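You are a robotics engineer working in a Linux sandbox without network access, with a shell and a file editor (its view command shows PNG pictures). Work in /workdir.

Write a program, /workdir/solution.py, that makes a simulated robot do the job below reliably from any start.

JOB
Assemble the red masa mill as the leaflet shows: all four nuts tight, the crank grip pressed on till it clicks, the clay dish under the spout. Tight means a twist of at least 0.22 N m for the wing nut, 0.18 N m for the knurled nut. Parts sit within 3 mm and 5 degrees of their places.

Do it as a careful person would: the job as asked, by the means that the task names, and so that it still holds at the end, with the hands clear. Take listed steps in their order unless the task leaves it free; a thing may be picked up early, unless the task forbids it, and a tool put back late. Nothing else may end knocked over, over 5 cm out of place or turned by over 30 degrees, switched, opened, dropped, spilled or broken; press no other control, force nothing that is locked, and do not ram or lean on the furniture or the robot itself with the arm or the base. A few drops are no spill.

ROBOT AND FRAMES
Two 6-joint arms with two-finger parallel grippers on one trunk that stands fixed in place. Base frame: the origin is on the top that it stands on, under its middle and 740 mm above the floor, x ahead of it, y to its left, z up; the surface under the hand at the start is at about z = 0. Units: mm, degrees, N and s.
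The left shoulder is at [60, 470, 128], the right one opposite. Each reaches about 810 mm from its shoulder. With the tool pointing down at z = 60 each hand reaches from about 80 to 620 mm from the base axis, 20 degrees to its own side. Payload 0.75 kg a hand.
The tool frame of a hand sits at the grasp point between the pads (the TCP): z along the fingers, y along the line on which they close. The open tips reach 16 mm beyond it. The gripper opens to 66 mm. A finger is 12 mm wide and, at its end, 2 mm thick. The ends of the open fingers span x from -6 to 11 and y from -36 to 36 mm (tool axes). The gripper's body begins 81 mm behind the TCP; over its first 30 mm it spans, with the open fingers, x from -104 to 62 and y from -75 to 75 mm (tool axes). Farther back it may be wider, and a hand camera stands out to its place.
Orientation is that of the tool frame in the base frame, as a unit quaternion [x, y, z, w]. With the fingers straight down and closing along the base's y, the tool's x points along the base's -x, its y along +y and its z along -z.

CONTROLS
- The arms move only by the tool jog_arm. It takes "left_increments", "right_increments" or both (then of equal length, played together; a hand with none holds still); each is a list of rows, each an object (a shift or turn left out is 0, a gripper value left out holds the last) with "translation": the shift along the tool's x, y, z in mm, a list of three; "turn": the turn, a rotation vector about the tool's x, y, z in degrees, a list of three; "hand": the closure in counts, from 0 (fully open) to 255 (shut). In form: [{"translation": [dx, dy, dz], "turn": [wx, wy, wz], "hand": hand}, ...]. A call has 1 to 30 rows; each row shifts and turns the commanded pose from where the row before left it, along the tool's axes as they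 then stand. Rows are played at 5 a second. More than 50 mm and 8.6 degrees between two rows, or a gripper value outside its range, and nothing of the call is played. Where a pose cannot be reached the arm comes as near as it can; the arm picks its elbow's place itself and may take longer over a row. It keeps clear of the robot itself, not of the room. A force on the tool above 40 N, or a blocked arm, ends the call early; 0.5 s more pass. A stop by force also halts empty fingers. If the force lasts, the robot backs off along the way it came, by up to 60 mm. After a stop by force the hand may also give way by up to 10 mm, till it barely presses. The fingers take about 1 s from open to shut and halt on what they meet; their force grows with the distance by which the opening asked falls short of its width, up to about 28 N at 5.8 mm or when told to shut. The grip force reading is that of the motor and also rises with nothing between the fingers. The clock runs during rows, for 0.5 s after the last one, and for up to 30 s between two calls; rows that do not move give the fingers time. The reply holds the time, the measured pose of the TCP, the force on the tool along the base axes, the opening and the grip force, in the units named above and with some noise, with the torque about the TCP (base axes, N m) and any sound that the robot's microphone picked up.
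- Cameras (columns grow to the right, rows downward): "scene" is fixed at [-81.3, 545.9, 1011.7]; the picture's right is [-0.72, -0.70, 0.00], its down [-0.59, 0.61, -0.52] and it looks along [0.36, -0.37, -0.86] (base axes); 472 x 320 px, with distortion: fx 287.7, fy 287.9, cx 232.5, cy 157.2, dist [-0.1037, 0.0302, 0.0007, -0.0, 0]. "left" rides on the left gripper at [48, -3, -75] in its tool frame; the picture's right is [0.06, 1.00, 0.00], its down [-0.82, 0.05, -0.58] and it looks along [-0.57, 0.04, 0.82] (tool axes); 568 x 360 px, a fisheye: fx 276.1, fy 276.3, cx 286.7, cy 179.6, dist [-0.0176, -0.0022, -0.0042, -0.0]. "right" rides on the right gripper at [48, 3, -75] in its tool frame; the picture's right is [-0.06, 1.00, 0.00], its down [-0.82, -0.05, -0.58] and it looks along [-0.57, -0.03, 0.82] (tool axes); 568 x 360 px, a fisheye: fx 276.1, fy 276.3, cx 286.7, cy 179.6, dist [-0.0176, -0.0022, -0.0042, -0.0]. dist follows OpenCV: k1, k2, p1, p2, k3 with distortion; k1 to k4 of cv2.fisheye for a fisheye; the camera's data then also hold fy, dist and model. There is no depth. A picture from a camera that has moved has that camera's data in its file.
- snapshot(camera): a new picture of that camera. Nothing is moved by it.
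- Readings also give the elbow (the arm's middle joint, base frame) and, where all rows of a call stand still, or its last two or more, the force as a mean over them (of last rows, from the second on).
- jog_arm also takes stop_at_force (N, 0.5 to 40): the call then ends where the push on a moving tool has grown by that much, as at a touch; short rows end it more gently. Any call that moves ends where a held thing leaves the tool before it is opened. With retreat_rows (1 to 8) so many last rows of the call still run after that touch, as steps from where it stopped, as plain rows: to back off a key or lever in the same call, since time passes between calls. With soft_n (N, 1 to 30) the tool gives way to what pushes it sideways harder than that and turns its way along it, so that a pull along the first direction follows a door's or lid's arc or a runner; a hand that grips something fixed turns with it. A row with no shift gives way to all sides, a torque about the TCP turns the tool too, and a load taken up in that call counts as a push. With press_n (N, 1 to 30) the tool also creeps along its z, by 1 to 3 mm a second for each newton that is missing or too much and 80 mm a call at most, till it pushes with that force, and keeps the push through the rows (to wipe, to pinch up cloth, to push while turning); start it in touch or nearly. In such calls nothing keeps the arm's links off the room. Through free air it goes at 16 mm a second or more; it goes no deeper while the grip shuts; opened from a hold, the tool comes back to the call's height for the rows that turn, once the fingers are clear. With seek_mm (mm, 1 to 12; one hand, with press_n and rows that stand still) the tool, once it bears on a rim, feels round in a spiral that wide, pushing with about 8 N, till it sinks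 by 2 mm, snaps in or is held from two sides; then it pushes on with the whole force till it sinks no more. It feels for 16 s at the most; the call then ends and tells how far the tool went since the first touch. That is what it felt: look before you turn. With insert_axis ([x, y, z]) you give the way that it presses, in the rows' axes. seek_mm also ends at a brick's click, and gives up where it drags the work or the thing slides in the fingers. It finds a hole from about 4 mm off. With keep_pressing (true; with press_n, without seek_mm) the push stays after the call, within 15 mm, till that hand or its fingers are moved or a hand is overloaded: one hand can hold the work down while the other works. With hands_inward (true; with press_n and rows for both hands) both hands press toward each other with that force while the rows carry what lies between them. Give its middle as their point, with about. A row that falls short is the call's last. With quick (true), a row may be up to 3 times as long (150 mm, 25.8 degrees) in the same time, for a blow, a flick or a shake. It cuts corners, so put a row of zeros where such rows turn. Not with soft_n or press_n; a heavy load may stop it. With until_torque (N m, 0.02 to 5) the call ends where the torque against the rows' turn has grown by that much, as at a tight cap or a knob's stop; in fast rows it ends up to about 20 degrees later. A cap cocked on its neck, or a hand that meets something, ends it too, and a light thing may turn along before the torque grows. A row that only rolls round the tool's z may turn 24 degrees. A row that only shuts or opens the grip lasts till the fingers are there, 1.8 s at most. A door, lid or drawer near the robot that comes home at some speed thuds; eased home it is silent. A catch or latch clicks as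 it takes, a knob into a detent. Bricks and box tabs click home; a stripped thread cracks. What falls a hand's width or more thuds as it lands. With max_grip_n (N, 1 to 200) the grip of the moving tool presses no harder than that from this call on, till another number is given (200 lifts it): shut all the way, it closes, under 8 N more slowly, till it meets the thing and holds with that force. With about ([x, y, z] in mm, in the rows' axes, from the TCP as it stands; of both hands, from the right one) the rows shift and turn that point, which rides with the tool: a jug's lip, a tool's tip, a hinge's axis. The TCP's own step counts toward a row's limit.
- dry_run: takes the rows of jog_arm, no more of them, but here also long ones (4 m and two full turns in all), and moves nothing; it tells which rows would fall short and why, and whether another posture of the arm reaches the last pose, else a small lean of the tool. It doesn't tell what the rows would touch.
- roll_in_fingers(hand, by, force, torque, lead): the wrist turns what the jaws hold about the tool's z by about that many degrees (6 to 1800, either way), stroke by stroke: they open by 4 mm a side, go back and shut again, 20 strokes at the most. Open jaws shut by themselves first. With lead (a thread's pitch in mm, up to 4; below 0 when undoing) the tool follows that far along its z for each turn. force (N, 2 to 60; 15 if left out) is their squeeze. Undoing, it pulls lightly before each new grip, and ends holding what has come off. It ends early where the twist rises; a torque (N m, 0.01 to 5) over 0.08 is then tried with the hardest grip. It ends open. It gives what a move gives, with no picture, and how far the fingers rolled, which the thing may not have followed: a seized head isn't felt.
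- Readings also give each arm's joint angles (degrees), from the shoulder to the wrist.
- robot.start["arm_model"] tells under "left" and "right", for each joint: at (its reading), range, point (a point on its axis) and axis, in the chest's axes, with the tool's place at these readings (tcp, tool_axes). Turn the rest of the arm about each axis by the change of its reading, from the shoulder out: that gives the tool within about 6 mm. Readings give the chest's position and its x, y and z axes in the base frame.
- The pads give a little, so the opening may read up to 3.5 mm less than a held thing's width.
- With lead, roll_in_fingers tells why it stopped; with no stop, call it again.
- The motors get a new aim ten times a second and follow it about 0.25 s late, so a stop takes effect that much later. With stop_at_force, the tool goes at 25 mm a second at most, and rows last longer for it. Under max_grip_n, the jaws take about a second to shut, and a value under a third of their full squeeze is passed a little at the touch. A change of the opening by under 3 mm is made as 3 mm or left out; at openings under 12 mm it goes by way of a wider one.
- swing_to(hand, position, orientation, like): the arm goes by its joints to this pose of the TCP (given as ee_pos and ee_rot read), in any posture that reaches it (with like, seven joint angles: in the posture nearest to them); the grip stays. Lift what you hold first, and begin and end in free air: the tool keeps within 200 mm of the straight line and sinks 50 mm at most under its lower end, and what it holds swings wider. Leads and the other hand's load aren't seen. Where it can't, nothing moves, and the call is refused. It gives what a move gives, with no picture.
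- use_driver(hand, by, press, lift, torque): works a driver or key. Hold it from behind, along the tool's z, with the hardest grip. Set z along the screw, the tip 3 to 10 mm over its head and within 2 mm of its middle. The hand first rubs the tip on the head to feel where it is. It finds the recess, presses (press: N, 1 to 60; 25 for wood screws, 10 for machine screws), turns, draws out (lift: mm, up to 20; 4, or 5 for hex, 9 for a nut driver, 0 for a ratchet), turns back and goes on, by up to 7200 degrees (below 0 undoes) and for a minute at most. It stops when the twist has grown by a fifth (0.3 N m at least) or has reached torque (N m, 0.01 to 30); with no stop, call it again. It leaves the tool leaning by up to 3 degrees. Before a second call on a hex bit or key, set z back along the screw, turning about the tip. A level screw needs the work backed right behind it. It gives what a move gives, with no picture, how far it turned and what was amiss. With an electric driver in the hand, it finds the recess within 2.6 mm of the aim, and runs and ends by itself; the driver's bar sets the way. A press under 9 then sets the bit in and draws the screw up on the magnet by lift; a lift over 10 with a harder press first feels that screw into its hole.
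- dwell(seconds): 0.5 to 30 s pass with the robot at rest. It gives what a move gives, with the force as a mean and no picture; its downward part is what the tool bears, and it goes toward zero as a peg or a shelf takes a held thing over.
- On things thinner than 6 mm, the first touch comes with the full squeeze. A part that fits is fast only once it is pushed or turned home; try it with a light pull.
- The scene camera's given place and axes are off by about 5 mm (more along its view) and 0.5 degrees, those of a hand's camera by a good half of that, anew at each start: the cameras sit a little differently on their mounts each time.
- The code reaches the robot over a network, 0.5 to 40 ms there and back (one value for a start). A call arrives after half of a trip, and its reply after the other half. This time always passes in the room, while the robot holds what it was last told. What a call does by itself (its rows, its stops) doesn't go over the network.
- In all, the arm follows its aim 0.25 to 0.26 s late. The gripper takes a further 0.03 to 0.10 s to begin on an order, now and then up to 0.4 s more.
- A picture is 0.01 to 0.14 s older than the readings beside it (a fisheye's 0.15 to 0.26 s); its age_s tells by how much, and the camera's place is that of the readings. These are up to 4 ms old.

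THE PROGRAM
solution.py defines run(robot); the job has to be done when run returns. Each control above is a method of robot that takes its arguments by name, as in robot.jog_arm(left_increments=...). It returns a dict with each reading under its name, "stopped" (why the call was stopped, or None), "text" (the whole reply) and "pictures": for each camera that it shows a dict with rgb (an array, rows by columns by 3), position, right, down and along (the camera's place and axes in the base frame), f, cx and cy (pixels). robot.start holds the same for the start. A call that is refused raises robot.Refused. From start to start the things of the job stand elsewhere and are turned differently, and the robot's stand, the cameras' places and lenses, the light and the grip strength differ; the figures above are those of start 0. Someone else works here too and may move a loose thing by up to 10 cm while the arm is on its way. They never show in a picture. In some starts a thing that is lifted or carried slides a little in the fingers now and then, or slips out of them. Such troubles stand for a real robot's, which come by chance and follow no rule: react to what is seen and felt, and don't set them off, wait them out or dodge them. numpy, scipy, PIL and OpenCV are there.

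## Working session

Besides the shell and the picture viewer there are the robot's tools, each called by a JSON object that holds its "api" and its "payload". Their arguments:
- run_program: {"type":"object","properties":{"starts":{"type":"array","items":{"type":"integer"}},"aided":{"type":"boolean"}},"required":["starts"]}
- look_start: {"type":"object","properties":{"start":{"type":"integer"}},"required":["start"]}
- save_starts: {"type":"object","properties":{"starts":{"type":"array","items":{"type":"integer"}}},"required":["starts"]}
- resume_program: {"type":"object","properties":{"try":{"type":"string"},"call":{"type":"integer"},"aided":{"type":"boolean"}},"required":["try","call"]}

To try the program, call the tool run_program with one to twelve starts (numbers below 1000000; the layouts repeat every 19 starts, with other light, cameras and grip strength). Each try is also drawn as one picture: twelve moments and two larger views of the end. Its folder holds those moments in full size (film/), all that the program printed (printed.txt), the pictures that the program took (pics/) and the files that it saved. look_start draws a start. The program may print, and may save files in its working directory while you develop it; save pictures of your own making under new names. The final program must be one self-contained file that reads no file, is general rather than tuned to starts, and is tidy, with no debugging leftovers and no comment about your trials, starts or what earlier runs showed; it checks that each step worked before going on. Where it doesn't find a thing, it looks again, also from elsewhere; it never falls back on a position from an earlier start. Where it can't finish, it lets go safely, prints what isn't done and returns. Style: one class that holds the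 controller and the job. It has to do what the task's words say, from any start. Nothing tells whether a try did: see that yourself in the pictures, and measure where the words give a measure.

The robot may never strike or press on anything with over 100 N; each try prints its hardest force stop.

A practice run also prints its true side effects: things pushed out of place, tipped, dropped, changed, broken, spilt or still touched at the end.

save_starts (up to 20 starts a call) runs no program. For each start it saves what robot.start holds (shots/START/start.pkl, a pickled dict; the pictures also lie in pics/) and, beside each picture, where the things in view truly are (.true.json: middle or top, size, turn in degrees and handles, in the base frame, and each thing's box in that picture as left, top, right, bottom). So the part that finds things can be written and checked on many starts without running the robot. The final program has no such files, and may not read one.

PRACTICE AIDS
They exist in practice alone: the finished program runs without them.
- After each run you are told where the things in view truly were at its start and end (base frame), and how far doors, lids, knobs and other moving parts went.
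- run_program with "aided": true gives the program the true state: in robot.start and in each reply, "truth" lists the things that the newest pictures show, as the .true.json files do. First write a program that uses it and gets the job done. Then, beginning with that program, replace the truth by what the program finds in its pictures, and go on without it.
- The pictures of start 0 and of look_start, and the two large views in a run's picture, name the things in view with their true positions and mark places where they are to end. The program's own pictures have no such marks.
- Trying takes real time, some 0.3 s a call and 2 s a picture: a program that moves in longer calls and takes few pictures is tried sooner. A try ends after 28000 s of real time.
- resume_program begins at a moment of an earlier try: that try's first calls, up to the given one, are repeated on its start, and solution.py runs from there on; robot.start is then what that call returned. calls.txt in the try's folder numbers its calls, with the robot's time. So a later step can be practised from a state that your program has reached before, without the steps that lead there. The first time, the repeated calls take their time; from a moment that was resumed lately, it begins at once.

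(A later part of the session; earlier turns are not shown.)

```bash
cd /workdir; sed -n 830,1202p src/g_job.py
```

```text
    def rub(self, arm, thing, height, radius, aside, trim):
        """Like lower, for a part that is held up: it first goes round in a circle under a light push, twisting to and fro.

        The trim gathers by how much the soft arm has to be led for the part to stay in touch and around the spot."""
        held = self.offset(thing)[2, 3]
        circle = [radius * direction(36 * i) + 1.8 * (-1) ** i * UP for i in range(11)] + [0]
        tools = [self.carrying(thing, max(height, held - 5) + trim[2], aside + trim * (1, 1, 0) + each) for each in circle]
        way = [arm.joints_for(tool, 0) for tool in tools]
        if all(joints is not None for joints in way):
            self.glide(arm, way, 7, 1, arm.lead_for(-3 * UP, thing.where()[:3, 3]), (1, 0, 1, 1, 1, 1))
            off = self.offset(thing)[:3, 3] - (*aside[:2], held)
            trim[:] = np.clip(trim - (0.4 * off[0], 0.4 * off[1], max(off[2] - 0.3, 0)), (-2, -2, -6), 2)
        return self.lower(arm, thing, height, aside=aside)

    def descend(self, arm, thing, height):
        """Lowers a held part in stages, and stops where it stays held up."""
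        now = self.offset(thing)[2, 3]
        for stage in np.linspace(now, height, int(abs(now - height) // 14) + 2)[1:]:
            now = self.lower(arm, thing, stage, 6)
            if now > stage + 6:
                now = self.rub(arm, thing, stage, 1, np.zeros(3), np.zeros(3))
            if now > stage + 4:
                self.lower(arm, thing, now - 1)
                break

    def enter(self, arm, thing, gate):
        """Feels a held part into a narrow fit, trying farther and farther from where the cameras put it."""
        trim = np.zeros(3)
        for attempt in range(12):
            aside = 0.7 * np.sqrt(attempt) * direction(137.5 * attempt) + UP * 1.2 * wrap(attempt, 3) * bool(thing.period)
            if attempt % 2 == 0:
                self.hold_over(arm, thing, gate + 5, 1.0)
                self.check_hold(arm, thing)
            self.hold_over(arm, thing, gate + 4, aside=aside)
            height = self.lower(arm, thing, gate - 7, aside=aside)
            for radius in (1, -2, 2, -3.2):
                if height > gate - 3 - (radius == 1):
                    height = self.rub(arm, thing, gate - 7, radius, aside, trim)
            if height <= gate - 3:
                return
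            self.lower(arm, thing, gate + 4, aside=aside)
        raise Trouble(f'the {thing.name} does not go in')

    def bring(self, arm, thing):
        self.travel(arm, shifted(self.seat_of(thing, thing.perch), thing.way.approach) @ inverse(thing.place))
        self.watch(self.other(arm), thing)
        self.check_hold(arm, thing)

    def ratings(self, views, thing, heights):
        """How well the views bear out that a part sits at each of these heights over its seat."""
        for view in views:
            self.locate(view, self.mill)
        fits = [[view.fit(thing.shape, inverse(view.eye()) @ self.seat_of(thing, height), spread(1, 1, 1.5, 1.5, 1.5, 3),
                          self.hiders(view, thing), 2) for view in views] for height in heights]
        return np.array([max([fit.support for fit in row if fit], default=0) for row in fits])

    def inspect(self, thing):
        """Makes sure that a part that was let go has come to rest on its seat, and is neither hung up over it nor gone."""
        heights = np.arange(thing.perch, max(thing.perch, thing.way.drop) + 13, 6)
        for turn in (None, 25, -25):
            snapshots = map(self.snapshot, self.arms) if turn is None else [self.photograph(self.left, thing.place[:3, 3], 220, turn)]
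            views = [self.view(snapshot) for snapshot in snapshots if snapshot]
            ratings = self.ratings(views, thing, heights)
            if ratings[0] > max(0.3, ratings.max() - 0.1):
                if thing.wobble:
                    self.belief.loosen((thing, 'place'), spread(0.5, 0.5, 0, thing.wobble, thing.wobble, 3.5))
                    for view in views:
                        self.locate(view, thing)
                return
        if ratings.max() < 0.35:
            self.put(thing, None)
            raise Trouble(f'the {thing.name} does not show on its seat')
        self.put(thing, self.seat_of(thing, heights[ratings.argmax()]))
        thing.rest = thing.place[2, 3]
        raise Trouble(f'the {thing.name} hangs over its seat')

    def release(self, arm, thing):
        """Lowers a part the rest of its way, lets go of it and looks how it sits."""
        self.descend(arm, thing, thing.way.drop or thing.perch - 2)
        self.let_go(arm, thing, self.seat_of(thing, thing.perch), SEATED)
        self.leave(arm)
        self.inspect(thing)
        thing.seated = True

    def fit(self, thing):
        """Takes a part to its seat from above."""
        arm = self.fetch(thing)
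        self.bring(arm, thing)
        for gate in thing.gates:
            self.enter(arm, thing, gate)
        if thing.onto == 'crank':
            self.descend(arm, thing, 4)
            self.swing_crank(arm)
        self.release(arm, thing)

    def place_dish(self, dish):
        """Takes the dish in under the spout from the front, just clear of the table, and shifts it till it stands right."""
        arm = self.fetch(dish)
        self.bring(arm, dish)
        for shift in (dish.way.approach * (0.8, 0.8, 0), 0):
            self.settle(arm, shifted(self.seat_of(dish, 5), shift) @ inverse(dish.place), dish.place[:3, 3], 1.5)
        for attempt in range(5):
            if attempt:
                self.set_fingers(arm, 0)
                self.believe(dish, inverse(arm.tool()) @ dish.place, IN_HAND, arm)
            self.check_hold(arm, dish)
            self.hold_over(arm, dish, 1)
            self.let_go(arm, dish, self.seat_of(dish), spread(3, 3, 1, 0.5, 0.5, 0))
            if dish in self.look(self.arms, [self.mill, dish]) and np.linalg.norm(self.offset(dish)[:2, 3]) < 1.5:
                break
        self.set_fingers(arm, 18)
        self.leave(arm)
        self.inspect(dish)
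        dish.seated = True

    # Screwing ----------------------------------------------------------------------------------

    def wrench_posture(self, arm, nut, point, width, stroke):
        """The joints at which a stroke of the wrist around a point can begin, with the hand as upright as may be."""
        obstacles, best = self.obstacles(arm, [nut]), (np.inf, None)
        for lean, azimuth in [(0, 0), *itertools.product(range(4, 25, 4), range(0, 360, 15))]:
            joints = arm.joints_for(pose(point, tool_axes(azimuth, lean)) @ pose(-TIP), 1)
            if joints is not None and lean / 4 < best[0]:
                rolls = [np.r_[joints[:5], roll] for roll in range(-170, 171, 10)]
                gaps = np.array([self.hand_gap(arm, obstacles, each, width, 4, 12) for each in rolls])
                for end in range(stroke // 10, len(rolls)):
                    cost = lean / 4 + 100 / max(gaps[end - stroke // 10:end + 1].min(), 0.1) ** 2 + (45 / joints[2]) ** 4
                    best = min(best, (cost, rolls[end]), key=lambda option: option[0])
        if best[0] > 15:
            raise Trouble(f'there is no room to turn the {nut.name}')
        return best[1]

    def roll(self, arm, end, width=None, shift=(0, 0, 0), **options):
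        """Turns the wrist to an angle; True if the torque stopped it.

        With a width the fingers are set to it first. Without one they grip the work and turn about their own middle."""
        pivot, step = (PINCH, 8.4) if width is None else (np.eye(4), 24)
        first = arm.aim + np.r_[np.linalg.solve(arm.levers(arm.joints, arm.tool()[:3, 3])[:3].T, shift), 0, 0, 0]
        count = int(abs(end - first[5]) // step) + 1
        rows = [] if width is None else [{'hand': closure(width)}] + self.rows(arm, [first])
        rows += [{'turn': [0, 0, (first[5] - end) / count]}] * count
        stopped = self.order('jog_arm', **{arm.side + '_increments': rows}, about=pivot[:3, 3].tolist(), **options)['stopped'] or ''
        if 'force' in stopped:
            self.take_over(arm)
            raise Trouble(f'the {arm.side} hand met something as it turned')
        arm.aim = arm.solve(spun(arm.forward(first) @ pivot, first[5] - (arm.joints[5] if stopped else end)) @ inverse(pivot))
        if stopped:
            self.take_over(arm, arm.aim)
        return 'torque' in stopped

    def twist(self, arm):
        """The torque with which the hand turns clockwise about its own axis."""
        return np.dot(self.reply[arm.side + '_wrist_torque'], -arm.tool()[:3, 2])

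    def stroke(self, arm, end, torque, width=None):
        """Turns clockwise to an angle of the wrist and returns the highest twist; ends early at a torque or a slip."""
        careful, peak = 0, 0
        for _ in range(40):
            if careful:
                self.roll(arm, max(arm.aim[5] - 4, end), width)
                careful -= self.twist(arm) < torque / 2
            elif self.roll(arm, end, width, until_torque=0.7 * torque):
                careful = 5
            peak = max(peak, self.twist(arm))
            if peak >= torque or self.twist(arm) < peak - 0.15 or arm.aim[5] < end + 3:
                break
        return peak

    def aim_at(self, arm, nut):
        """Looks where a nut is before the fingers, and how its wings are turned if it has any."""
        self.belief.loosen((arm, 'bias'), spread(0.4, 0.4, 0.3, 0.05, 0.05, 0.05))
        view = self.view(self.snapshot(arm))
        self.locate(view, self.mill)
        if nut.period:
            into, doubt = inverse(view.eye()), spread(1.2, 1.2, 2.5, 0.3, 0.3, 8)
            fits = [view.fit(nut.shape, into @ spun(nut.place, turn), doubt, self.hiders(view, nut), 2) for turn in range(0, 180, 15)]
            best = max(filter(None, fits), key=lambda fit: fit.support, default=None)
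            if best and best.support > 0.3:
                self.believe(nut, upright(*nut.place[:3, 3], yaw_of(view.eye() @ best.place)), spread(0.4, 0.4, 2, 0.3, 0.3, 5))
                self.locate(view, nut)

    def straddle(self, arm, nut, point):
        """Puts the open fingers around a nut, and returns the posture from which strokes begin."""
        posture = self.wrench_posture(arm, nut, point, 42, 220)
        tool = arm.tool(posture)
        self.travel(arm, tool @ pose((0, 0, -26)), 42, rest=2)
        self.aim_at(arm, nut)
        self.settle(arm, tool, TIP, 0.8, 10)
        self.take_over(arm)
        return posture

    def wind_back(self, arm, nut, posture, point):
        """Opens the fingers and turns them back till they are beside a nut's wings again."""
        wings = heading(inverse(arm.tool(posture))[:3, :3] @ nut.place[:3, 0])
        self.roll(arm, posture[5] - max(wrap(wings - 80, 180) + 80, 0), 42, 0.6 * (point - carry(arm.tool(), TIP)))

    def follow(self, arm, nut, slack):
        """After a stroke a wing nut is half a turn lower, and trails the fingers by their slack and the wrist's give."""
        nut.perch = max(nut.perch - 0.5, 0)
        wings = heading(arm.tool()[:3, :3] @ direction(-slack - 40 * self.twist(arm)))
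        nut.place = upright(*self.seat_of(nut, nut.perch)[:3, 3], wings)

    def run_down(self, nut):
        """Turns a wing nut most of the way down by half turns, with the half-open fingers as two pins."""
        arm, point = self.left, self.seat_of(nut, 11)[:3, 3]
        self.park(self.right)
        posture = self.straddle(arm, nut, point)
        while nut.perch > 0.5:
            self.wind_back(arm, nut, posture, point)
            twist = self.stroke(arm, posture[5] - 215, 0.25, 18)
            self.follow(arm, nut, 35)
            if twist >= 0.25:
                self.take_over(arm)
                break
        self.set_fingers(arm, 42)
        self.leave(arm)

    def tighten_wing_nut(self, nut, give):
        """Turns a wing nut by its hub till it stands a firm twist, having given way by no more than an angle."""
        arm, point = self.left, self.seat_of(nut, 11)[:3, 3]
        posture = self.straddle(arm, nut, point)
        for _ in range(14):
            self.wind_back(arm, nut, posture, point)
            self.set_fingers(arm, 22)
            self.steer(arm, PINCH[:3, 3], point - 4 * UP, 0.8)
            self.set_fingers(arm, 0)
            first, tight = arm.joints[5], False
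            if 11 < arm.width < 16:
                twist = self.stroke(arm, posture[5] - 215, 0.5)
                tight = twist > 0.45 and first - arm.joints[5] < give and 11 < arm.width < 17
                self.follow(arm, nut, 5)
            self.take_over(arm)
            self.set_fingers(arm, 42)
            if tight:
                return self.leave(arm)
            self.steer(arm, TIP, point, 1.5)
            self.aim_at(arm, nut)
        raise Trouble('a wing nut does not get tight')

    # The crank ---------------------------------------------------------------------------------

    def find_crank(self, arms):
        """Looks where the crank points, which a touch may have changed."""
        crank = self.named['crank']
        self.belief.loosen((crank, 'place'), spread(0.3, 0.3, 0.5, 1, 1, 4))
        if crank not in self.look(arms, [self.mill, crank]):
            raise Trouble('the crank is not in sight')

    def swing_crank(self, arm):
        """With a hand on the peg, brings the crank level and into the leaflet's direction."""
        crank, goal, axes = self.named['crank'], self.mill.place @ CRANK_PLACE, arm.tool()[:3, :3]
        hold, level = carry(inverse(arm.tool()) @ crank.place, PEG), upright(*goal[:3, 3], yaw_of(crank.place))
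        for share in np.linspace(0, 1, int(abs(yaw_of(inverse(level) @ goal)) // 8) + 2):
            self.slide(arm, pose(carry(between(level, goal, share), PEG), axes) @ pose(-hold), 6)
        self.steer(arm, hold, carry(goal, PEG), 1.5)
        self.believe(crank, goal, SEATED)

    def take_crank(self, arm):
        """Takes the crank's peg from the side."""
        crank, obstacles = self.named['crank'], self.obstacles(arm)
        tools = [pose(carry(crank.place, PEG), tool_axes(yaw_of(self.mill.place @ CRANK_PLACE) + turn, lean)) @ inverse(PINCH)
                 for turn in (0, -10, -20) for lean in (-55, -60)]
        tool = min(tools, key=lambda tool: self.strain(arm, obstacles, tool, 21))
        self.travel(arm, self.hover(arm, tool, 21), 21, rest=2)
        self.find_crank([arm])
        self.close_in(arm, pose(carry(crank.place, PEG), tool[:3, :3]) @ inverse(PINCH), 7)
        self.swing_crank(arm)
        self.take_over(arm)

    def tighten_knurled_nut(self, nut):
        """The right hand keeps the spindle from turning, by the crank, while the left one screws the nut down."""
        arm, twists = self.left, [0, 0]
        self.park(arm)
        self.take_crank(self.right)
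        posture = self.straddle(arm, nut, self.seat_of(nut, nut.perch + 7)[:3, 3])
        while min(twists[-2:]) < 0.27 and len(twists) < 22:
            point = self.seat_of(nut, nut.perch + 7)[:3, 3]
            self.roll(arm, posture[5], 40, 0.6 * (point - carry(arm.tool(), TIP)))
            self.steer(arm, PINCH[:3, 3], point, 1.5)
            self.set_fingers(arm, 0)
            twists.append(self.stroke(arm, posture[5] - 215, 0.33))
            self.take_over(arm)
            nut.perch = max(nut.perch - 0.5, 0)
        self.believe(nut, self.seat_of(nut, nut.perch), SEATED)
        for each, width in ((arm, 40), (self.right, 21)):
            self.set_fingers(each, width)
            self.leave(each)
        if min(twists[-2:]) < 0.27:
            raise Trouble('the knurled nut does not get tight')
        self.find_crank(self.arms)

    def press_grip(self, grip):
        """Pushes on the crank grip with shut fingers, harder and harder, till it snaps on."""
        corner, options = np.array([9.0, 0, 16]), []
        for arm, lean in itertools.product(self.arms, range(10, 46, 5)):
            top = carry(grip.place, (0, 0, 42))
            tool = pose(top, tool_axes(self.bearing(arm, top), lean)) @ pose(-corner)
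            options.append((lean / 10 + self.strain(arm, self.obstacles(arm, self.arms), raised(tool, 22), 0), arm, tool))
        _, arm, tool = min(options, key=lambda option: option[0])
        self.park(self.other(arm))
        self.travel(arm, raised(tool, 22), 0, rest=2)
        self.belief.loosen((grip, 'place'), spread(2, 2, 0.5, 0.5, 0.5, 0))
        self.look([arm], [self.mill, grip])
        self.settle(arm, pose(carry(grip.place, (0, 0, 45)), tool[:3, :3]) @ pose(-corner), corner, 1)
        self.take_over(arm)
        aims, top = [arm.aim], carry(self.mill.place @ CRANK_PLACE, PEG)
        while 'snap' not in self.heard and self.reply[arm.side + '_force'][2] < 32 and len(aims) < 12:
            at = carry(arm.tool(), corner)
            levers = arm.levers(arm.joints, at).T * (1, 1, 1, 0, 1, 0)
            aims.append(arm.aim + arm.lead_for(-4 * UP, at) + np.linalg.pinv(levers) @ np.clip((top - at) * (0.6, 0.6, 0), -2, 2))
            self.play(arm, aims[-1:], rest=2)
        self.play(arm, aims[::-1])
        self.slide(arm, raised(arm.tool(), 22), 6)
        if 'snap' not in self.heard:
            raise Trouble('the crank grip does not click')

    # The job -----------------------------------------------------------------------------------

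    def recover(self, put_back=False, giving_up=False):
        """After trouble: learns whether a part is still held, and gets both hands out into the open."""
        for arm in self.arms:
            self.take_over(arm)
            thing = arm.load
            if thing and (arm.width < 0.5 or abs(arm.width - thing.way.grip.width) > 6):
                self.believe(thing, None, ON_TABLE)
            if not arm.load:
                self.set_fingers(arm, min(arm.width + 10, OPEN))
            self.leave(arm)
            if arm.load and (giving_up or put_back and thing.name != 'spindle'):
                self.set_down(arm, thing, thing.way.start)

    def persist(self, step):
        """Tries a step a few times; True once it has worked."""
        for attempt in range(5):
            try:
                if attempt:
                    self.recover(put_back=attempt % 2 == 0)
                step()
                return True
            except (Trouble, self.robot.Refused) as trouble:
                print('Trouble:', trouble)
        return False

    def steps(self):
        """The job in the order of the leaflet."""
        nuts = [thing for thing in self.things if thing.name == 'wing nut']
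        yield 'finding the mill and its parts', self.get_ready
        for thing in self.things[2:-1]:
            yield f'fitting the {thing.name}', functools.partial(self.fit, thing)
            if thing is nuts[-1]:
                # All three go most of the way down first, so that the plate stays level; then twice round.
                for nut in nuts:
                    yield 'running the wing nuts down', functools.partial(self.run_down, nut)
                for give, nut in itertools.product((360, 55), nuts):
                    yield 'tightening the wing nuts', functools.partial(self.tighten_wing_nut, nut, give)
            elif thing.name == 'knurled nut':
                yield 'tightening the knurled nut', functools.partial(self.tighten_knurled_nut, thing)
            elif thing.name == 'crank grip':
                yield 'pressing the crank grip on', functools.partial(self.press_grip, thing)
        yield 'putting the dish under the spout', functools.partial(self.place_dish, self.things[-1])
        yield 'taking the hands away', lambda: [self.park(arm) for arm in self.arms]

    def run(self):
        steps = list(self.steps())
        while steps and self.persist(steps[0][1]):
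            steps.pop(0)
        if steps:
            self.persist(lambda: self.recover(giving_up=True))
            self.persist(steps[-1][1])
            print('Not done:', '; '.join(dict.fromkeys(title for title, _ in steps)))
        else:
            print('The mill is assembled.')
```

```bash
cd /workdir; cat src/e_parts.py; cat tools/devjob.py tools/exp.py
```

```text
# ----------------------------------------------------------------------------------------------
# The mill and its parts. Each has its origin in the middle of its underside, with z up.
# ----------------------------------------------------------------------------------------------

STUDS = [86.3 * direction(angle) for angle in (0, 120, 240)]
ROUND = range(0, 360, 15)
SQUARE = (0, 90, 180, 270)
CRANK_PLACE = upright(0, 0, 204.7, -90)     # in the leaflet the crank points to the right, along the bridge
PEG = np.array([110.5, 0, 21])              # the middle of the crank's peg

# Redness, blueness and lightness beside the table's, and how widely each may differ.
BRASS = (0.37, -0.5, -0.35), (0.15, 0.25, 0.6)
WOOD = (0.31, -0.16, -0.04), (0.12, 0.15, 0.3)
GREY = (0.13, 0.07, 0), (0.07, 0.09, 0.4)
BLACK = (0.1, 0.14, -0.95), (0.08, 0.1, 0.35)
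BROWN = (0.57, -0.2, -0.25), (0.2, 0.17, 0.4)
RED = (0.9, 0, -0.65), (0.3, 0.15, 0.4)
TELLING = ('dish', 'gasket', 'bridge', 'bronze bush', 'nylon bush', 'block', 'upper plate', 'hopper', 'grinding plate', 'wiper',
           'crank', 'crank grip', 'knurled nut', 'worm', 'wing nut', 'spindle', 'washer')


def mill_shape():
    shape = Shape().turned([(11, 47), (11, 61), (59.8, 61), (59.8, 89.8), (70, 89.8), (70, 92.8), (75, 92.8), (74, 89.8),
                            (74, 50), (40, 50), (40, 8.2)], rings=(1, 3, 6, 8), flanks=(7,))
    for stud in STUDS:
        shape.turned([(0, 116), (2.8, 116), (2.8, 89.1)], stud[:2], rings=(1,))
        shape.turned([(0, 89.1), (13.2, 89.1), (13.2, 75), (0, 75)], stud[:2], rings=(1,))
    for side in (1, -1):
        shape.turned([(0, 198.7), (4, 198.7), (4, 180.7), (7.3, 180.7), (7.3, 23), (13, 23), (13, 8.2)], (0, side * 108.3),
                     rings=(1, 3), flanks=(1, 3))
        shape.box((-11.9, side * 121.7, 0), (11.9, side * 142.1, 6.1))
    return shape.box((-51.4, -121.7, 0), (51.4, 121.7, 8.2)).box((-103, -30, 50), (-66, 30, 74), edges='')


def block_shape():
    return Shape().box((-69, -34.8, 0), (30, 34.8, 27)).box((-53.6, -24.4, 27), (-43.4, 24.4, 36.5))


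def bush_shape(flange, body, length):
    profile = [(6.2, 0), (body, 0), (body, length), (flange, length), (flange, length + 10), (7.5, length + 10),
               (6.2, length + 8.7), (6.2, 0)]
    return Shape().turned(profile, rings=(1, 3, 4, 6), flanks=(1, 3))


def spindle_shape():
    shape = Shape().turned([(0, 182), (2.9, 182), (2.9, 166.4)], rings=(1,))
    shape.turned([(0, 153.2), (6, 153.2), (6, 90)], rings=(1,)).turned([(0, 0), (6, 0), (6, 20)], rings=(1,))
    shape.box((-7, -7, 20), (7, 7, 87.5), edges='z').square(14, 87.5)
    return shape.box((-4.1, -4.1, 153.2), (4.1, 4.1, 166.4), edges='z').square(8.2, 166.4)


def wiper_shape():
    shape = Shape().turned([(0, 9), (16.2, 9), (16.2, 18), (0, 18)]).square(14.4, 18)
    for angle in SQUARE:
        shape.box((16.5, -1.7, 0), (56, 1.7, 18), upright(0, 0, 0, angle))
    return shape


def plate_shape():
    return Shape().turned([(0, 0), (50, 0), (50, 10), (14.8, 10), (14.8, 24), (0, 24)], rings=(1, 2, 4)).square(14.4, 24)


def worm_shape():
    shape = Shape().turned([(0, 0), (12.4, 0), (12.4, 34), (0, 34)]).square(14.2, 34)
    for height in (2, 8.5, 15, 21.5, 28):
        shape.turned([(12.4, height), (16.5, height)], rings=())
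    return shape


def upper_shape():
    shape = Shape().turned([(20.7, 0), (73.5, 0), (73.5, 10), (26.5, 10), (26.5, 30), (20.7, 30), (20.7, 0)],
                           rings=(1, 2, 4, 5), flanks=(3,))
    for stud in STUDS:
        shape.turned([(3.6, 0), (11.6, 0), (11.6, 10), (3.6, 10), (3.6, 0)], stud[:2], rings=(2, 3), flanks=())
    return shape


def wing_nut_shape():
    shape = Shape().turned([(3.1, 0), (6.8, 0), (6.8, 10.3), (3.1, 10.3), (3.1, 0)], rings=(1, 2, 3), flanks=(1,))
    wing = np.array([(6.8, 0, 2.8), (11.8, 0, 5.8), (16.3, 0, 11.3), (16.3, 0, 16.6), (14.5, 0, 18.4), (8.9, 0, 18.4),
                     (6.8, 0, 10.3)])
    for end in (1, -1):
        faces = [wing * (end, 1, 1) + (0, side, 0) for side in (1.8, -1.8)]
        shape.path(*faces[0]).path(*faces[1]).path(faces[0][3], faces[1][3]).solid(np.vstack(faces))
    return shape


def bridge_shape():
    shape = Shape().turned([(10.3, 0), (18.5, 0), (18.5, 14), (11.3, 14), (10.3, 13), (10.3, 0)], rings=(1, 2, 4), flanks=(1,))
    for end in (1, -1):
        shape.turned([(4.3, 0), (11.9, 0), (11.9, 14), (5.3, 14), (4.3, 13), (4.3, 0)], (end * 108, 0), (1, 2, 4), (1,))
        shape.box((end * 15, -9, 1), (end * 100, 9, 12.5), edges='x')
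    return shape


def crank_shape():
    shape = Shape().turned([(0, 0), (14, 0), (14, 14), (0, 14)]).square(8.6, 14).box((12, -6.6, 0), (100, 6.6, 8.2), edges='x')
    return shape.turned([(0, 0), (12.4, 0), (12.4, 8.9), (3.6, 8.9), (3.6, 29.5), (0, 29.5)], (110.5, 0), rings=(1, 2, 4))


def ring_shape(inner, outer, height):
    return Shape().turned([(inner, 0), (outer, 0), (outer, height), (inner, height), (inner, 0)], rings=(1, 2, 3), flanks=())


def hopper_shape():
    return Shape().turned([(27, 0), (30, 0), (30, 20), (63, 70), (60.5, 70), (27, 20), (27, 0)], rings=(1, 3, 4, 5), flanks=(1, 2))


def knurled_nut_shape():
    return Shape().turned([(0, 0), (13.7, 0), (13.7, 13), (8, 16), (0, 17)], rings=(1, 2), flanks=(1,))


def grip_shape():
    return Shape().turned([(0, 0), (11.6, 0), (11.7, 23), (13.9, 33.3), (9, 42), (0, 42)], rings=(1, 3, 4), flanks=(1, 2, 3))


def dish_shape():
    return Shape().turned([(0, 0), (34, 0), (46, 10), (55, 39), (52, 39), (43, 12), (32, 4), (0, 4)], rings=(2, 3, 4), flanks=(2,))


Grip = collections.namedtuple('Grip', 'cost tool width')


def holds(width, point, leans, azimuths=(0,), spins=ROUND, slant=0, cost=0, short=0):
    """Grips whose fingertips reach down to a point, or stop short of it, with a cost that grows along the list of leans."""
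    grips = []
    for (rank, lean), azimuth, spin in itertools.product(enumerate(leans), azimuths, spins):
        pinch = pose(point + UP * (4 * np.cos(lean * DEG) + 5 * abs(np.sin(lean * DEG))), tool_axes(azimuth, lean))
        tipped = pose(point, rotation((slant * DEG, 0, 0))) @ pose(np.negative(point))
        grips.append(Grip(cost + rank / 2, upright(0, 0, 0, spin) @ tipped @ pinch @ inverse(raised(PINCH, short)), width))
    return grips


@dataclasses.dataclass(eq=False, repr=False)
class Thing:
    """A part: its looks, how it is held and fitted, and its place in the base frame or in a hand."""

    name: str
    shape: Shape
    colour: tuple
    period: float = 0           # the turn after which it looks the same; 0 if it is round
    grips: list = ()
    onto: str = 'mill'          # what it is fitted to
    seat: np.ndarray = None     # its place on that
    turns: tuple = ROUND        # the turns at which it fits its seat
    gates: tuple = ()           # heights over the seat at which it enters a narrow fit
    perch: float = 0            # the height over the seat at which it rests before it is screwed or pressed home
    drop: float = 0             # how far above the seat the fingers may have to let go
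    wobble: float = 0           # by how many degrees it may lean on its seat
    rest: float = 0             # its height as it lies ready
    stand: tuple = None         # what it lies ready on, and where on that
    tilts: tuple = ()           # the angles at which it may come to lie when it falls over
    place: np.ndarray = None
    holder: Arm = None
    way: 'Way' = None           # how it is being brought to its seat
    turn: float = 0
    seated: bool = False
    misses: tuple = ()          # the spots at which a close look did not show it

    def __post_init__(self):
        self.fine, self.coarse = self.shape.cloud(3), self.shape.cloud(8)
        self.size = np.linalg.norm(self.coarse, axis=1).max()
        turns = [rotation((tilt * DEG, 0, 0)) for tilt in (0, *self.tilts)]
        self.poses = [pose(-UP * (self.fine @ turn[2]).min(), turn) for turn in turns]

    def where(self):
        return self.place if self.holder is None else self.holder.tool() @ self.place


def make_things():
    """The mill, the block that the spindle stands in, and the parts in the order of the leaflet.

    The costly grips are for parts that have fallen on the table."""
    any_lean, steep = (0, 10, -10, 20, -20, 30, 40, 45, -35, -45), (-45, -40, 45, 50, -50, 40, 35, 55, 30, 20)
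    sideways, from_below = (90, -90, 65, -65), (135, -135, 160, -160)
    bronze_grips = holds(31, (0, 0, 15), any_lean) + holds(31, (0, 0, 12), sideways, cost=9) + holds(21, (0, 0, 3), from_below, cost=9)
    nylon_grips = holds(29, (0, 0, 17), any_lean) + holds(29, (0, 0, 14), sideways, cost=9) + holds(19, (0, 0, 4), from_below, cost=9)
    spindle_grips = (holds(13, (0, 0, 72), (55, 50, 60, 65), spins=SQUARE)
                     + holds(13, (0, 0, 72), (55, 60, 65, 90, -90), spins=SQUARE, cost=4, short=2.5)
                     + holds(13, (0, 0, 45), sideways, spins=SQUARE, cost=9, short=2.5))
    worm_grips = holds(32, (0, 0, 17), steep) + holds(32, (0, 0, 12), sideways, cost=9)
    gasket_grips = holds(9, (0, 64.6, -1), any_lean, (0, 180)) + holds(9, (0, 64.6, 2.2), any_lean, (0, 180), cost=3)
    wing_nut_grips = [grip for spin in (0, 15, -15, 30, -30, 45, -45)
                      for grip in holds(13, (0, 0, 3), any_lean, (0, 180), (spin,), cost=(spin / 25) ** 2)]
    wing_nut_grips += holds(13, (0, 0, 3), (55, 65), (0, 180), (0, 25, -25, 45, -45), cost=9)
    wing_nut_grips += holds(32, (0, 0, 8), (45, -45, 65, -65), (90, 270), (0,), cost=9, short=2.5)
    wing_nut_grips += holds(32, (0, 0, 8), (90, -90), (90, 270), (0,), cost=10)
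    hopper_grips = holds(2, (0, 52.8, 56.7), (0, 10, -10), (0, 180), slant=-33.5)
    hopper_grips += holds(2, (0, 52.8, 56.7), (30, -30, 50, -50), (0, 180), slant=-33.5, cost=9)
    crank_grips = [grip for x in (26, 50, 80) for grip in holds(13, (x, 0, 3), any_lean, (0, 180), (0,), cost=x / 13 - 2)]
    crank_grips += holds(7, (110.5, 0, 12), any_lean, range(0, 360, 30), (0,), cost=6)
    bridge_grips = holds(36, (0, 0, 4), any_lean, spins=(0, 180)) + holds(36, (0, 0, 4), any_lean, spins=(-30, 30, 150, 210), cost=2)
    return [
        Thing('mill', mill_shape(), RED, 360),
        Thing('block', block_shape(), WOOD, 360),
        Thing('bronze bush', bush_shape(15.7, 10.6, 12), BRASS, 0, bronze_grips,
              'mill', upright(0, 0, 49), gates=(12,), tilts=(67, 90, 180)),
        Thing('spindle', spindle_shape(), GREY, 90, spindle_grips,
              'mill', upright(0, 0, 49, 28), SQUARE, (21.5,), wobble=1.5, stand=('block', upright(0, 0, 7)), tilts=(90,)),
        Thing('wiper', wiper_shape(), GREY, 90, holds(31, (0, 0, 9), steep, (45,), SQUARE),
              'spindle', upright(0, 0, 14), SQUARE, (139, 74), drop=50),
        Thing('grinding plate', plate_shape(), GREY, 90, holds(29, (0, 0, 13), steep),
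              'spindle', upright(0, 0, 32), SQUARE, (121, 56), drop=40),
        Thing('worm', worm_shape(), GREY, 90, worm_grips,
              'spindle', upright(0, 0, 56), SQUARE, (97, 32), drop=20, tilts=(90,)),
        Thing('gasket', ring_shape(59.8, 69.5, 4), BROWN, 0, gasket_grips,
              'mill', upright(0, 0, 90), drop=10, rest=14),
        Thing('upper plate', upper_shape(), GREY, 120, holds(53, (0, 0, 14), steep),
              'mill', upright(0, 0, 94), (0, 120, 240), (45, 22)),
        *(Thing('wing nut', wing_nut_shape(), BRASS, 180, wing_nut_grips,
                'mill', pose(stud + UP * 104), gates=(11.7,), perch=6, tilts=(90,)) for stud in STUDS),
        Thing('hopper', hopper_shape(), GREY, 0, hopper_grips,
              'mill', upright(0, 0, 104), gates=(20,), tilts=(64.8,)),
        Thing('bridge', bridge_shape(), RED, 180, bridge_grips,
              'mill', upright(0, 0, 180.2, 90), (0, 180), (18,)),
        Thing('nylon bush', bush_shape(14.7, 9.6, 14), BLACK, 0, nylon_grips,
              'spindle', upright(0, 0, 131.2), gates=(34.7, 21.3, 14), tilts=(70, 90, 180)),
        Thing('crank', crank_shape(), GREY, 360, crank_grips,
              'spindle', upright(0, 0, 155.7), SQUARE, (26.3, 10.7), wobble=2),
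        Thing('washer', ring_shape(3.4, 11.9, 3), GREY, 0, holds(23, (0, 0, -2), any_lean) + holds(23, (0, 0, 2.2), any_lean, cost=3),
              'spindle', upright(0, 0, 169.7), gates=(12.3,), drop=8, stand=('block', upright(-48.5, 0, 37))),
        Thing('knurled nut', knurled_nut_shape(), BLACK, 0, holds(27, (0, 0, 4), any_lean) + holds(27, (0, 0, 2), sideways, cost=9),
              'spindle', upright(0, 0, 172.7), gates=(9.3,), perch=5, tilts=(90,)),
        Thing('crank grip', grip_shape(), BROWN, 0, holds(24, (0, 0, 16), any_lean) + holds(24, (0, 0, 16), sideways, cost=9),
              'crank', upright(110.5, 0, 8.9), gates=(20.6,), tilts=(86,)),
        Thing('dish', dish_shape(), BROWN, 0, holds(3, (0, 49.3, 25), (0, 10, 20, -10), (0, 180), slant=-17),
              'mill', upright(-120, 0, 0)),
    ]
import os; os.environ['OPENBLAS_NUM_THREADS']='1'; os.environ['OMP_NUM_THREADS']='1'
import sys,types,traceback
exec(open('/workdir/tools/dev.py').read()); cv2.setNumThreads(0)
import io
class Counted:
    def __init__(s,robot): s._l=[]; s._r=robot; s.start=robot.start; s.Refused=robot.Refused; s.n=0; s.t=0; s.real=0; s.truth={}; s.note(robot.start)
    def note(s,r):
        s.t=r.get('time_s',s.t); w=0
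        s.last=r.get('truth') or getattr(s,'_l',[]); s._l=s.last
        for t in r.get('truth') or []:
            n=t['name']
            if n=='wing nut': n+=str(w); w+=1
            s.truth[n]=t
    def __getattr__(s,name):
        def f(**kw):
            t=time.time(); s.n+=1; r=getattr(s._r,name)(**kw); s.real+=time.time()-t; s.note(r)
            for l in r.get('text','').split('\n'):
                if any(w in l.lower() for w in ('sound','click','thud','crack','heard','microph')): print(f'[{s.n} {s.t:.0f}s] SOUND',name,l[:200],[k for k in r if not k.startswith(('left','right','chest','head','text','pictures','truth','time_s','stopped'))],flush=True)
            return r
        return f
class P(pickle.Pickler):
    def persistent_id(s,o):
        if isinstance(o,Counted): return 'robot'
        if isinstance(o,type) and o.__name__ in ('Grip','Way','Arm','Thing','Shape','Belief','Dev','MillAssembler','Fit','View','Exp') : return o.__name__
class U(pickle.Unpickler):
    def persistent_load(s,k): return s.robot if k=='robot' else globals().get(k,Dev)
def save(o,path):
    with open(path,'wb') as f: P(f).dump(o)
def load(path,robot=None):
    with open(path,'rb') as f: u=U(f); u.robot=robot; return u.load()
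def fmt(p): return '%s yaw %.1f tilt %.1f'%(p[:3,3].round(1),yaw_of(p),tilt_of(p))
def describe(T):
    z=T[:3,2]; lean=np.degrees(np.arccos(-z[2])); return '%s%.0f@%.0f'%('-' if T[2,0]>0.01 else '',lean,heading(z) if lean>1 else heading(-T[:3,0]))
def tw(p): t=to_twist(p); return np.r_[t[:3],t[3:]/DEG].round(1)
class Dev(MillAssembler):
    verbose=True; keep=True
    def __init__(s,robot):
        super().__init__(Counted(robot)); s.moves=[]; s.fits=[]; s.newmill=1
    def say(s,*a): print(f'[{s.robot.n} {s.robot.t:.0f}s]',*a,flush=True); s.log('#',*a)
    def log(s,*a):
        with open('log.txt','a') as f: print(f'[{s.robot.n} {s.robot.t:.0f}s]',*a,file=f)
    def order(s,control,**kw):
        r=super().order(control,**kw)
        if control!='jog_arm' or r['stopped'] or 'sound' in r or any(w in r['text'] for w in ('click','thud','crack','reach')): s.log(control,r['stopped'],{k:v for k,v in r.items() if not k.startswith(('left_','right_','chest','head','text','pictures','truth','time_s','stopped'))},'|'.join(l for l in r['text'].split('\n') if not l.startswith(('left_','right_','chest','head','time_s')))[:500])
        return r
    def glide(s,arm,way,pace,rest=0,lead=None,led=1):
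        q0,aim0,sag0=arm.joints,arm.aim,arm.sag
        super().glide(arm,way,pace,rest,lead,led)
        s.moves.append((s.robot.n,arm.side,q0,aim0,sag0,way[-1],way[-2] if len(way)>1 else q0,arm.aim,arm.joints,lead is None,arm.load and arm.load.name,s.reply[arm.side+'_force'],s.reply[arm.side+'_wrist_torque']))
    def bring(s,arm,th):
        if th.name in getattr(s,'drops',[]): s.drops.remove(th.name); s.dropping=int(np.random.default_rng(s.robot.n).integers(8,27))
        super().bring(arm,th)
    def play(s,arm,aims,*a,**k):
        n=getattr(s,'dropping',0)
        if not n: return super().play(arm,aims,*a,**k)
        s.dropping=0; rows=s.rows(arm,aims); n=min(n,len(rows)-6); rows=rows[:n+2]; rows[n]['hand']=closure(arm.width+12); th=arm.load
        s.order('jog_arm',**{arm.side+'_increments':rows}); s.take_over(arm); s.say(' DROP',th.name,'row',n,'at',th.where()[:3,3].round()); s.set_fingers(arm,0)
        s.robot.snapshot(camera='scene'); s.say('  lies',[(t['centre'],t['tilt']) for t in s.robot.last if th.name.split()[-1] in t['name'] and th.name.split()[0] in t['name'] and np.linalg.norm(th.where()[:2,3]-t['centre'][:2])<150])
        raise Trouble('dropped')
    def snapshot(s,arm):
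        r=super().snapshot(arm); r[0]['n']=s.robot.n; return r
    def view(s,snapshot):
        v=MillAssembler.view(snapshot); v.rgb=snapshot[0]['rgb']; v.n=snapshot[0].get('n',0); return v
    def locate(s,view,thing,least=0.35,**kw):
        before=inverse(view.eye())@thing.where(); dep=s.dependence(view,thing); got=[]; orig=view.fit
        def fit(*a,**k): got.append((orig(*a,**k),a)); return got[-1][0]
        view.fit=fit; sur=[]; so=s.belief.surprise; s.belief.surprise=lambda *a:(sur.append(so(*a)),sur[-1])[1]
        try: r=super().locate(view,thing,least,**kw)
        finally: del view.fit; del s.belief.surprise
        f=got[-1][0] if got else None
        if f is None: s.log('fit',view.n,view.arm.side[0],thing.name,'hidden'); return r
        d=to_twist(inverse(before)@f.place)
        s.log('fit',view.n,view.arm.side[0],thing.name,'OK' if r else 'REJ','sup %.2f n %d sur %.1f'%(f.support,len(f.points),sur[-1] if sur else -1),'d',np.r_[d[:3],d[3:]/DEG].round(1),'dist %.0f'%np.linalg.norm(f.place[:3,3]))
        if s.keep:
            uv=view.project(carry(f.place,f.points)); c=(uv.max(0)+uv.min(0))/2; h=max((uv.max(0)-uv.min(0)).max()/2*1.3,25)
            im=draw(view,[(uv,(255,0,255) if r else (0,0,255))],(c[0],c[1],h),400); cv2.putText(im,'%d%s %s %.2f'%(view.n,view.arm.side[0],thing.name,f.support),(4,14),0,0.5,(0,255,255))
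            os.makedirs('fits',exist_ok=True); cv2.imwrite('fits/%04d_%s.jpg'%(view.n,thing.name.replace(' ','_')),im)
        return r
    def lower(s,arm,th,height,*a,**k):
        b=s.offset(th); r=super().lower(arm,th,height,*a,**k); t=lambda p:np.r_[to_twist(p)[:3],to_twist(p)[3:]/DEG].round(1)
        if height<b[2,3]: s.log('  lower',round(height,1),t(b),'->',t(s.offset(th)),np.array(s.reply[arm.side+'_force']))
        return r
    def plan(s,th):
        w=super().plan(th); th=w.thing; s.say(th.name,th.place[:2,3].round(),w.arm.side[0],'%.1f'%w.cost,describe(s.lying(th)@w.grip.tool),'->',describe(w.goal@w.grip.tool),'drop',w.drop,'' if w.final else 'stage %s tilt %.0f>%.0f'%(w.goal[:2,3].round(),tilt_of(w.start),tilt_of(w.goal))); return w
    def grasp(s,th,way):
        try: super().grasp(th,way)
        finally: s.log('held',way.arm.width,th.holder and tw(way.grip.tool@th.place))
    def find(s,arm,th):
        s.say(' FIND',th.name); super().find(arm,th); s.say(' found',fmt(th.place))
    def enter(s,arm,th,g):
        n=len(s.moves); s.rubs=[]
        try: super().enter(arm,th,g)
        finally: s.say(' gate',g,'moves',len(s.moves)-n,' '.join(s.rubs[-12:]),tw(s.offset(th)))
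    def descend(s,arm,th,h):
        s.rubs=[]; r=super().descend(arm,th,h); s.say(' down',round(h,1),' '.join(s.rubs),tw(s.offset(th)),s.reply[arm.side+'_force']); return r
    def inspect(s,th):
        super().inspect(th); s.say(' inspect',tw(s.offset(th)),s.true(th))
    def ratings(s,views,th,hs):
        r=super().ratings(views,th,hs); s.say(' ratings',(r*100).astype(int)); return r
    def rub(s,arm,th,h,radius,*a):
        b=s.offset(th)[2,3]; r=super().rub(arm,th,h,radius,*a); s.rubs=getattr(s,'rubs',[])+['%.0f>%.0f'%(b,r)]; s.log('  rub',radius,round(b,1),'->',round(r,1),'trim',a[-1].round(1)); return r
    def orient(s,view,th,*a,**k):
        p=th.place; super().orient(view,th,*a,**k); s.log('  orient',round(yaw_of(inverse(p)@th.place),1))
    def true(s,th):
        key={'spindle':'mill spindle','wiper':'masa wiper','worm':'feed worm','gasket':'ring gasket','hopper':'corn hopper','bridge':'bearing bridge','crank':'mill crank','washer':'crank washer','dish':'clay dish'}.get(th.name,th.name)
        return [(t['centre'][:2],t['foot_top_z'],t['yaw'],t['tilt']) for t in s.robot.last if t['name']==key and np.linalg.norm(th.where()[:2,3]-t['centre'][:2])<70]
    def persist(s,step):
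        s.at=getattr(s,'at',0)
        if s.at: s.checkpoint('%02d'%s.at)
        ok=super().persist(step); s.at+=1; pickle.dump(s.moves,open('moves.pkl','wb')); return ok
    def recover(s,**k):
        s.say(' RECOVER',k,[(a.width,a.load and a.load.name) for a in s.arms]); super().recover(**k)
    def steps(s):
        return list(super().steps())[getattr(s,'at',0):getattr(s,'until',99)]
    def stroke(s,arm,end,torque,width=None):
        q=arm.joints[5]; r=super().stroke(arm,end,torque,width); s.log('stroke',width or 0,'T %.2f by %.0f q6 %.0f w %.1f'%(r,q-arm.joints[5],arm.joints[5],arm.width),np.array(s.reply[arm.side+'_force']))
        if r>0.24: s.say(' twist %.2f by %.0f w %.1f'%(r,q-arm.joints[5],arm.width))
        return r
    def checkpoint(s,name):
        s.absolute=s.robot.n+getattr(s,'base',0); save(s,f'ck_{name}.pkl'); s.say('ck',name,'call',s.robot.n+getattr(s,'base',0),'cpu %.0f real %.0f'%(time.process_time(),s.robot.real))
    @classmethod
    def resume(cls,robot,path):
        s=load(path,Counted(robot)); s.__class__=cls; s.reply=robot.start; s.moves=[]; s.heard=getattr(s,'heard',''); s.base=getattr(s,'absolute',0)
        for a in s.arms: a.read(robot.start)
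        new=make_things(); s.draw=np.random.default_rng(0)
        for a,b in zip(s.things,new):
            for k,v in vars(b).items():
                if k not in ('place','holder','seated')+(('way','perch') if 'way' in vars(a) else ())+(('turn',) if 'turn' in vars(a) else ())+(('stand','rest') if 'gates' in vars(a) and k in ('stand','rest') and a.place is not None else ()): setattr(a,k,v)
        return s
exec(open('/workdir/tools/devjob.py').read())
import glob,re
def start_no(): return int(re.search(r'start(\d+)',os.getcwd()).group(1))
def describe(T):
    z=T[:3,2]; lean=np.degrees(np.arccos(-z[2])); return '%s%.0f@%.0f'%('-' if T[2,0]>0.01 else '',lean,heading(z) if lean>1 else heading(-T[:3,0]))
def guard(f):
    def run(robot):
        box={}
        try: f(robot,box)
        except Exception:
            traceback.print_exc(file=sys.stdout,limit=-2)
            if 's' in box: vars(box['s']).pop('roll',0); save(box['s'],'fail.pkl')
        if 's' in box: pickle.dump(box['s'].moves,open('moves.pkl','wb'))
    return run
def tw(p): t=to_twist(p); return np.r_[t[:3],t[3:]/DEG].round(1)
def take(s,arm,th,goals,drop=0):
    for _ in range(3):
        start=s.lying(th); c,grip,goal,d=s.choose(arm,th,start,goals,drop)
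        s.say(th.name,arm.side,'cost %.1f'%c,describe(start@grip),'->',describe(goal@grip),'drop',d)
        s.travel(arm,s.hover(arm,start@grip,th.width+12),th.width+12,rest=2)
        if not s.sight(arm,th): raise Trouble('not seen')
        s.say(' seen',tw(inverse(start)@th.place))
        if span(start,s.lying(th))<35: break
    s.grasp(arm,th,grip); s.say(' held w %.1f'%arm.width,tw(grip@th.place))
    return goal,d

def begin(robot,box,path=None):
    s=box['s']=Dev.resume(robot,path or f'/workdir/v/found{start_no()}.pkl'); s.floor=0; s.keep=True
    if not getattr(s,'newmill',0): s.mill.place=raised(s.mill.place,-2); s.newmill=1
    if path is None:
        for a in s.arms: a.sag=np.zeros(6)
    return s

def take_part(s,arm,th):
    th.turn=0; base=s.seat_of(th)
    goal,d=take(s,arm,th,[spun(base,t) for t in th.turns],th.drop)
    th.turn=yaw_of(inverse(base)@goal); th.stand=None; th.let=d
    return d
def F(s,arm): return np.array(s.reply[arm.side+'_force'])
def bring(s,arm,th):
    rise=s.headroom(s.obstacles(arm),th,s.seat_of(th))
    s.travel(arm,s.seat_of(th,rise)@inverse(th.place)); s.watch(s.other(arm)); s.say('rise %.0f'%rise,s.check_hold(arm,th),tw(s.offset(th)))
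def gate(s,arm,th,g):
    s.hold_over(arm,th,g+5,1.0); ok=s.check_hold(arm,th); s.hold_over(arm,th,g+3); s.say('gate',g,ok,tw(s.offset(th)),F(s,arm))
    h=s.lower(arm,th,g-6); s.say(' ->',tw(s.offset(th)),F(s,arm)); return h<g-2.5
def seat(s,arm,th,d=0):
    s.lower(arm,th,d-2 if d==0 else d,6); s.say('seat',tw(s.offset(th)),F(s,arm))
    s.let_go(arm,th,s.seat_of(th),spread(.5,.5,1,.3,.3,2)); s.say('let go',arm.width)
def truth(s,name):
    t=s.robot.truth.get(name); return t and {k:v for k,v in t.items() if k in('middle','turn','turned','tilt','turn_deg')}
def load_view(s,path):
    import json
    p=json.load(open(path[:-4]+'.json')); p['rgb']=cv2.imread(path)[:,:,::-1]
    arm=s.left if 'left' in path.split('/')[-1] else s.right
    reading=camera_pose(p)@inverse(arm.given_mount); j=arm.solve(reading)
    return s.view((p,arm,j,arm.width)),j

def tr(s,name,cam='right',high=True):
    r=s.robot.snapshot(camera=cam)
    return [(t['centre'],t['yaw'],t['tilt'],t['foot_top_z']) for t in r['truth'] if t['name']==name and (not high or t['centre'][2]>50)]
def TQ(s,arm): return np.array(s.reply[arm.side+'_wrist_torque'])

WANT={'bronze bush':49,'mill spindle':49,'masa wiper':63,'grinding plate':81,'feed worm':105,'ring gasket':90,'upper plate':94,'corn hopper':104,'bearing bridge':180,'nylon bush':180,'mill crank':203.5,'crank washer':218,'knurled nut':221,'crank grip':211.5,'clay dish':0,'wing nut':104}
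def verdict(s):
    for cam in ('left','right','scene'): s.robot.snapshot(camera=cam)
    bad=[]
    for n,t in s.robot.truth.items():
        k=n.rstrip('012')
        if k not in WANT: continue
        c=np.array(t['centre'][:2])-(395,90); r=np.hypot(*c)
        off={'upper plate':abs(r-12.5),'mill crank':abs(r-54.5),'crank grip':abs(r-111),'wing nut':abs(r-86.5),'clay dish':np.hypot(*(c+(120,0)))}.get(k,r)
        if off>3 or abs(t['foot_top_z'][0]-WANT[k])>2.5 or t['tilt']>3 or (k=='mill crank' and abs(t['yaw']+90)>5): bad.append((n,t['centre'],t['foot_top_z'][0],t['tilt'],t['yaw']))
    return bad
def quiet(f):
    def run(robot):
        import contextlib
        box={}
        with open('out.txt','w',buffering=1) as o, contextlib.redirect_stdout(o):
            try:
                f(robot,box)
                if 'truth' in robot.start: print('VERDICT',verdict(box['s']))
            except Exception:
                traceback.print_exc(file=sys.stdout,limit=-4)
                if 's' in box: save(box['s'],'fail.pkl')
        L=open('out.txt').read().split('\n'); print(sum('Trouble' in l for l in L),'troubles;',' / '.join(l[:110] for l in L[-3:]))
    return run
```

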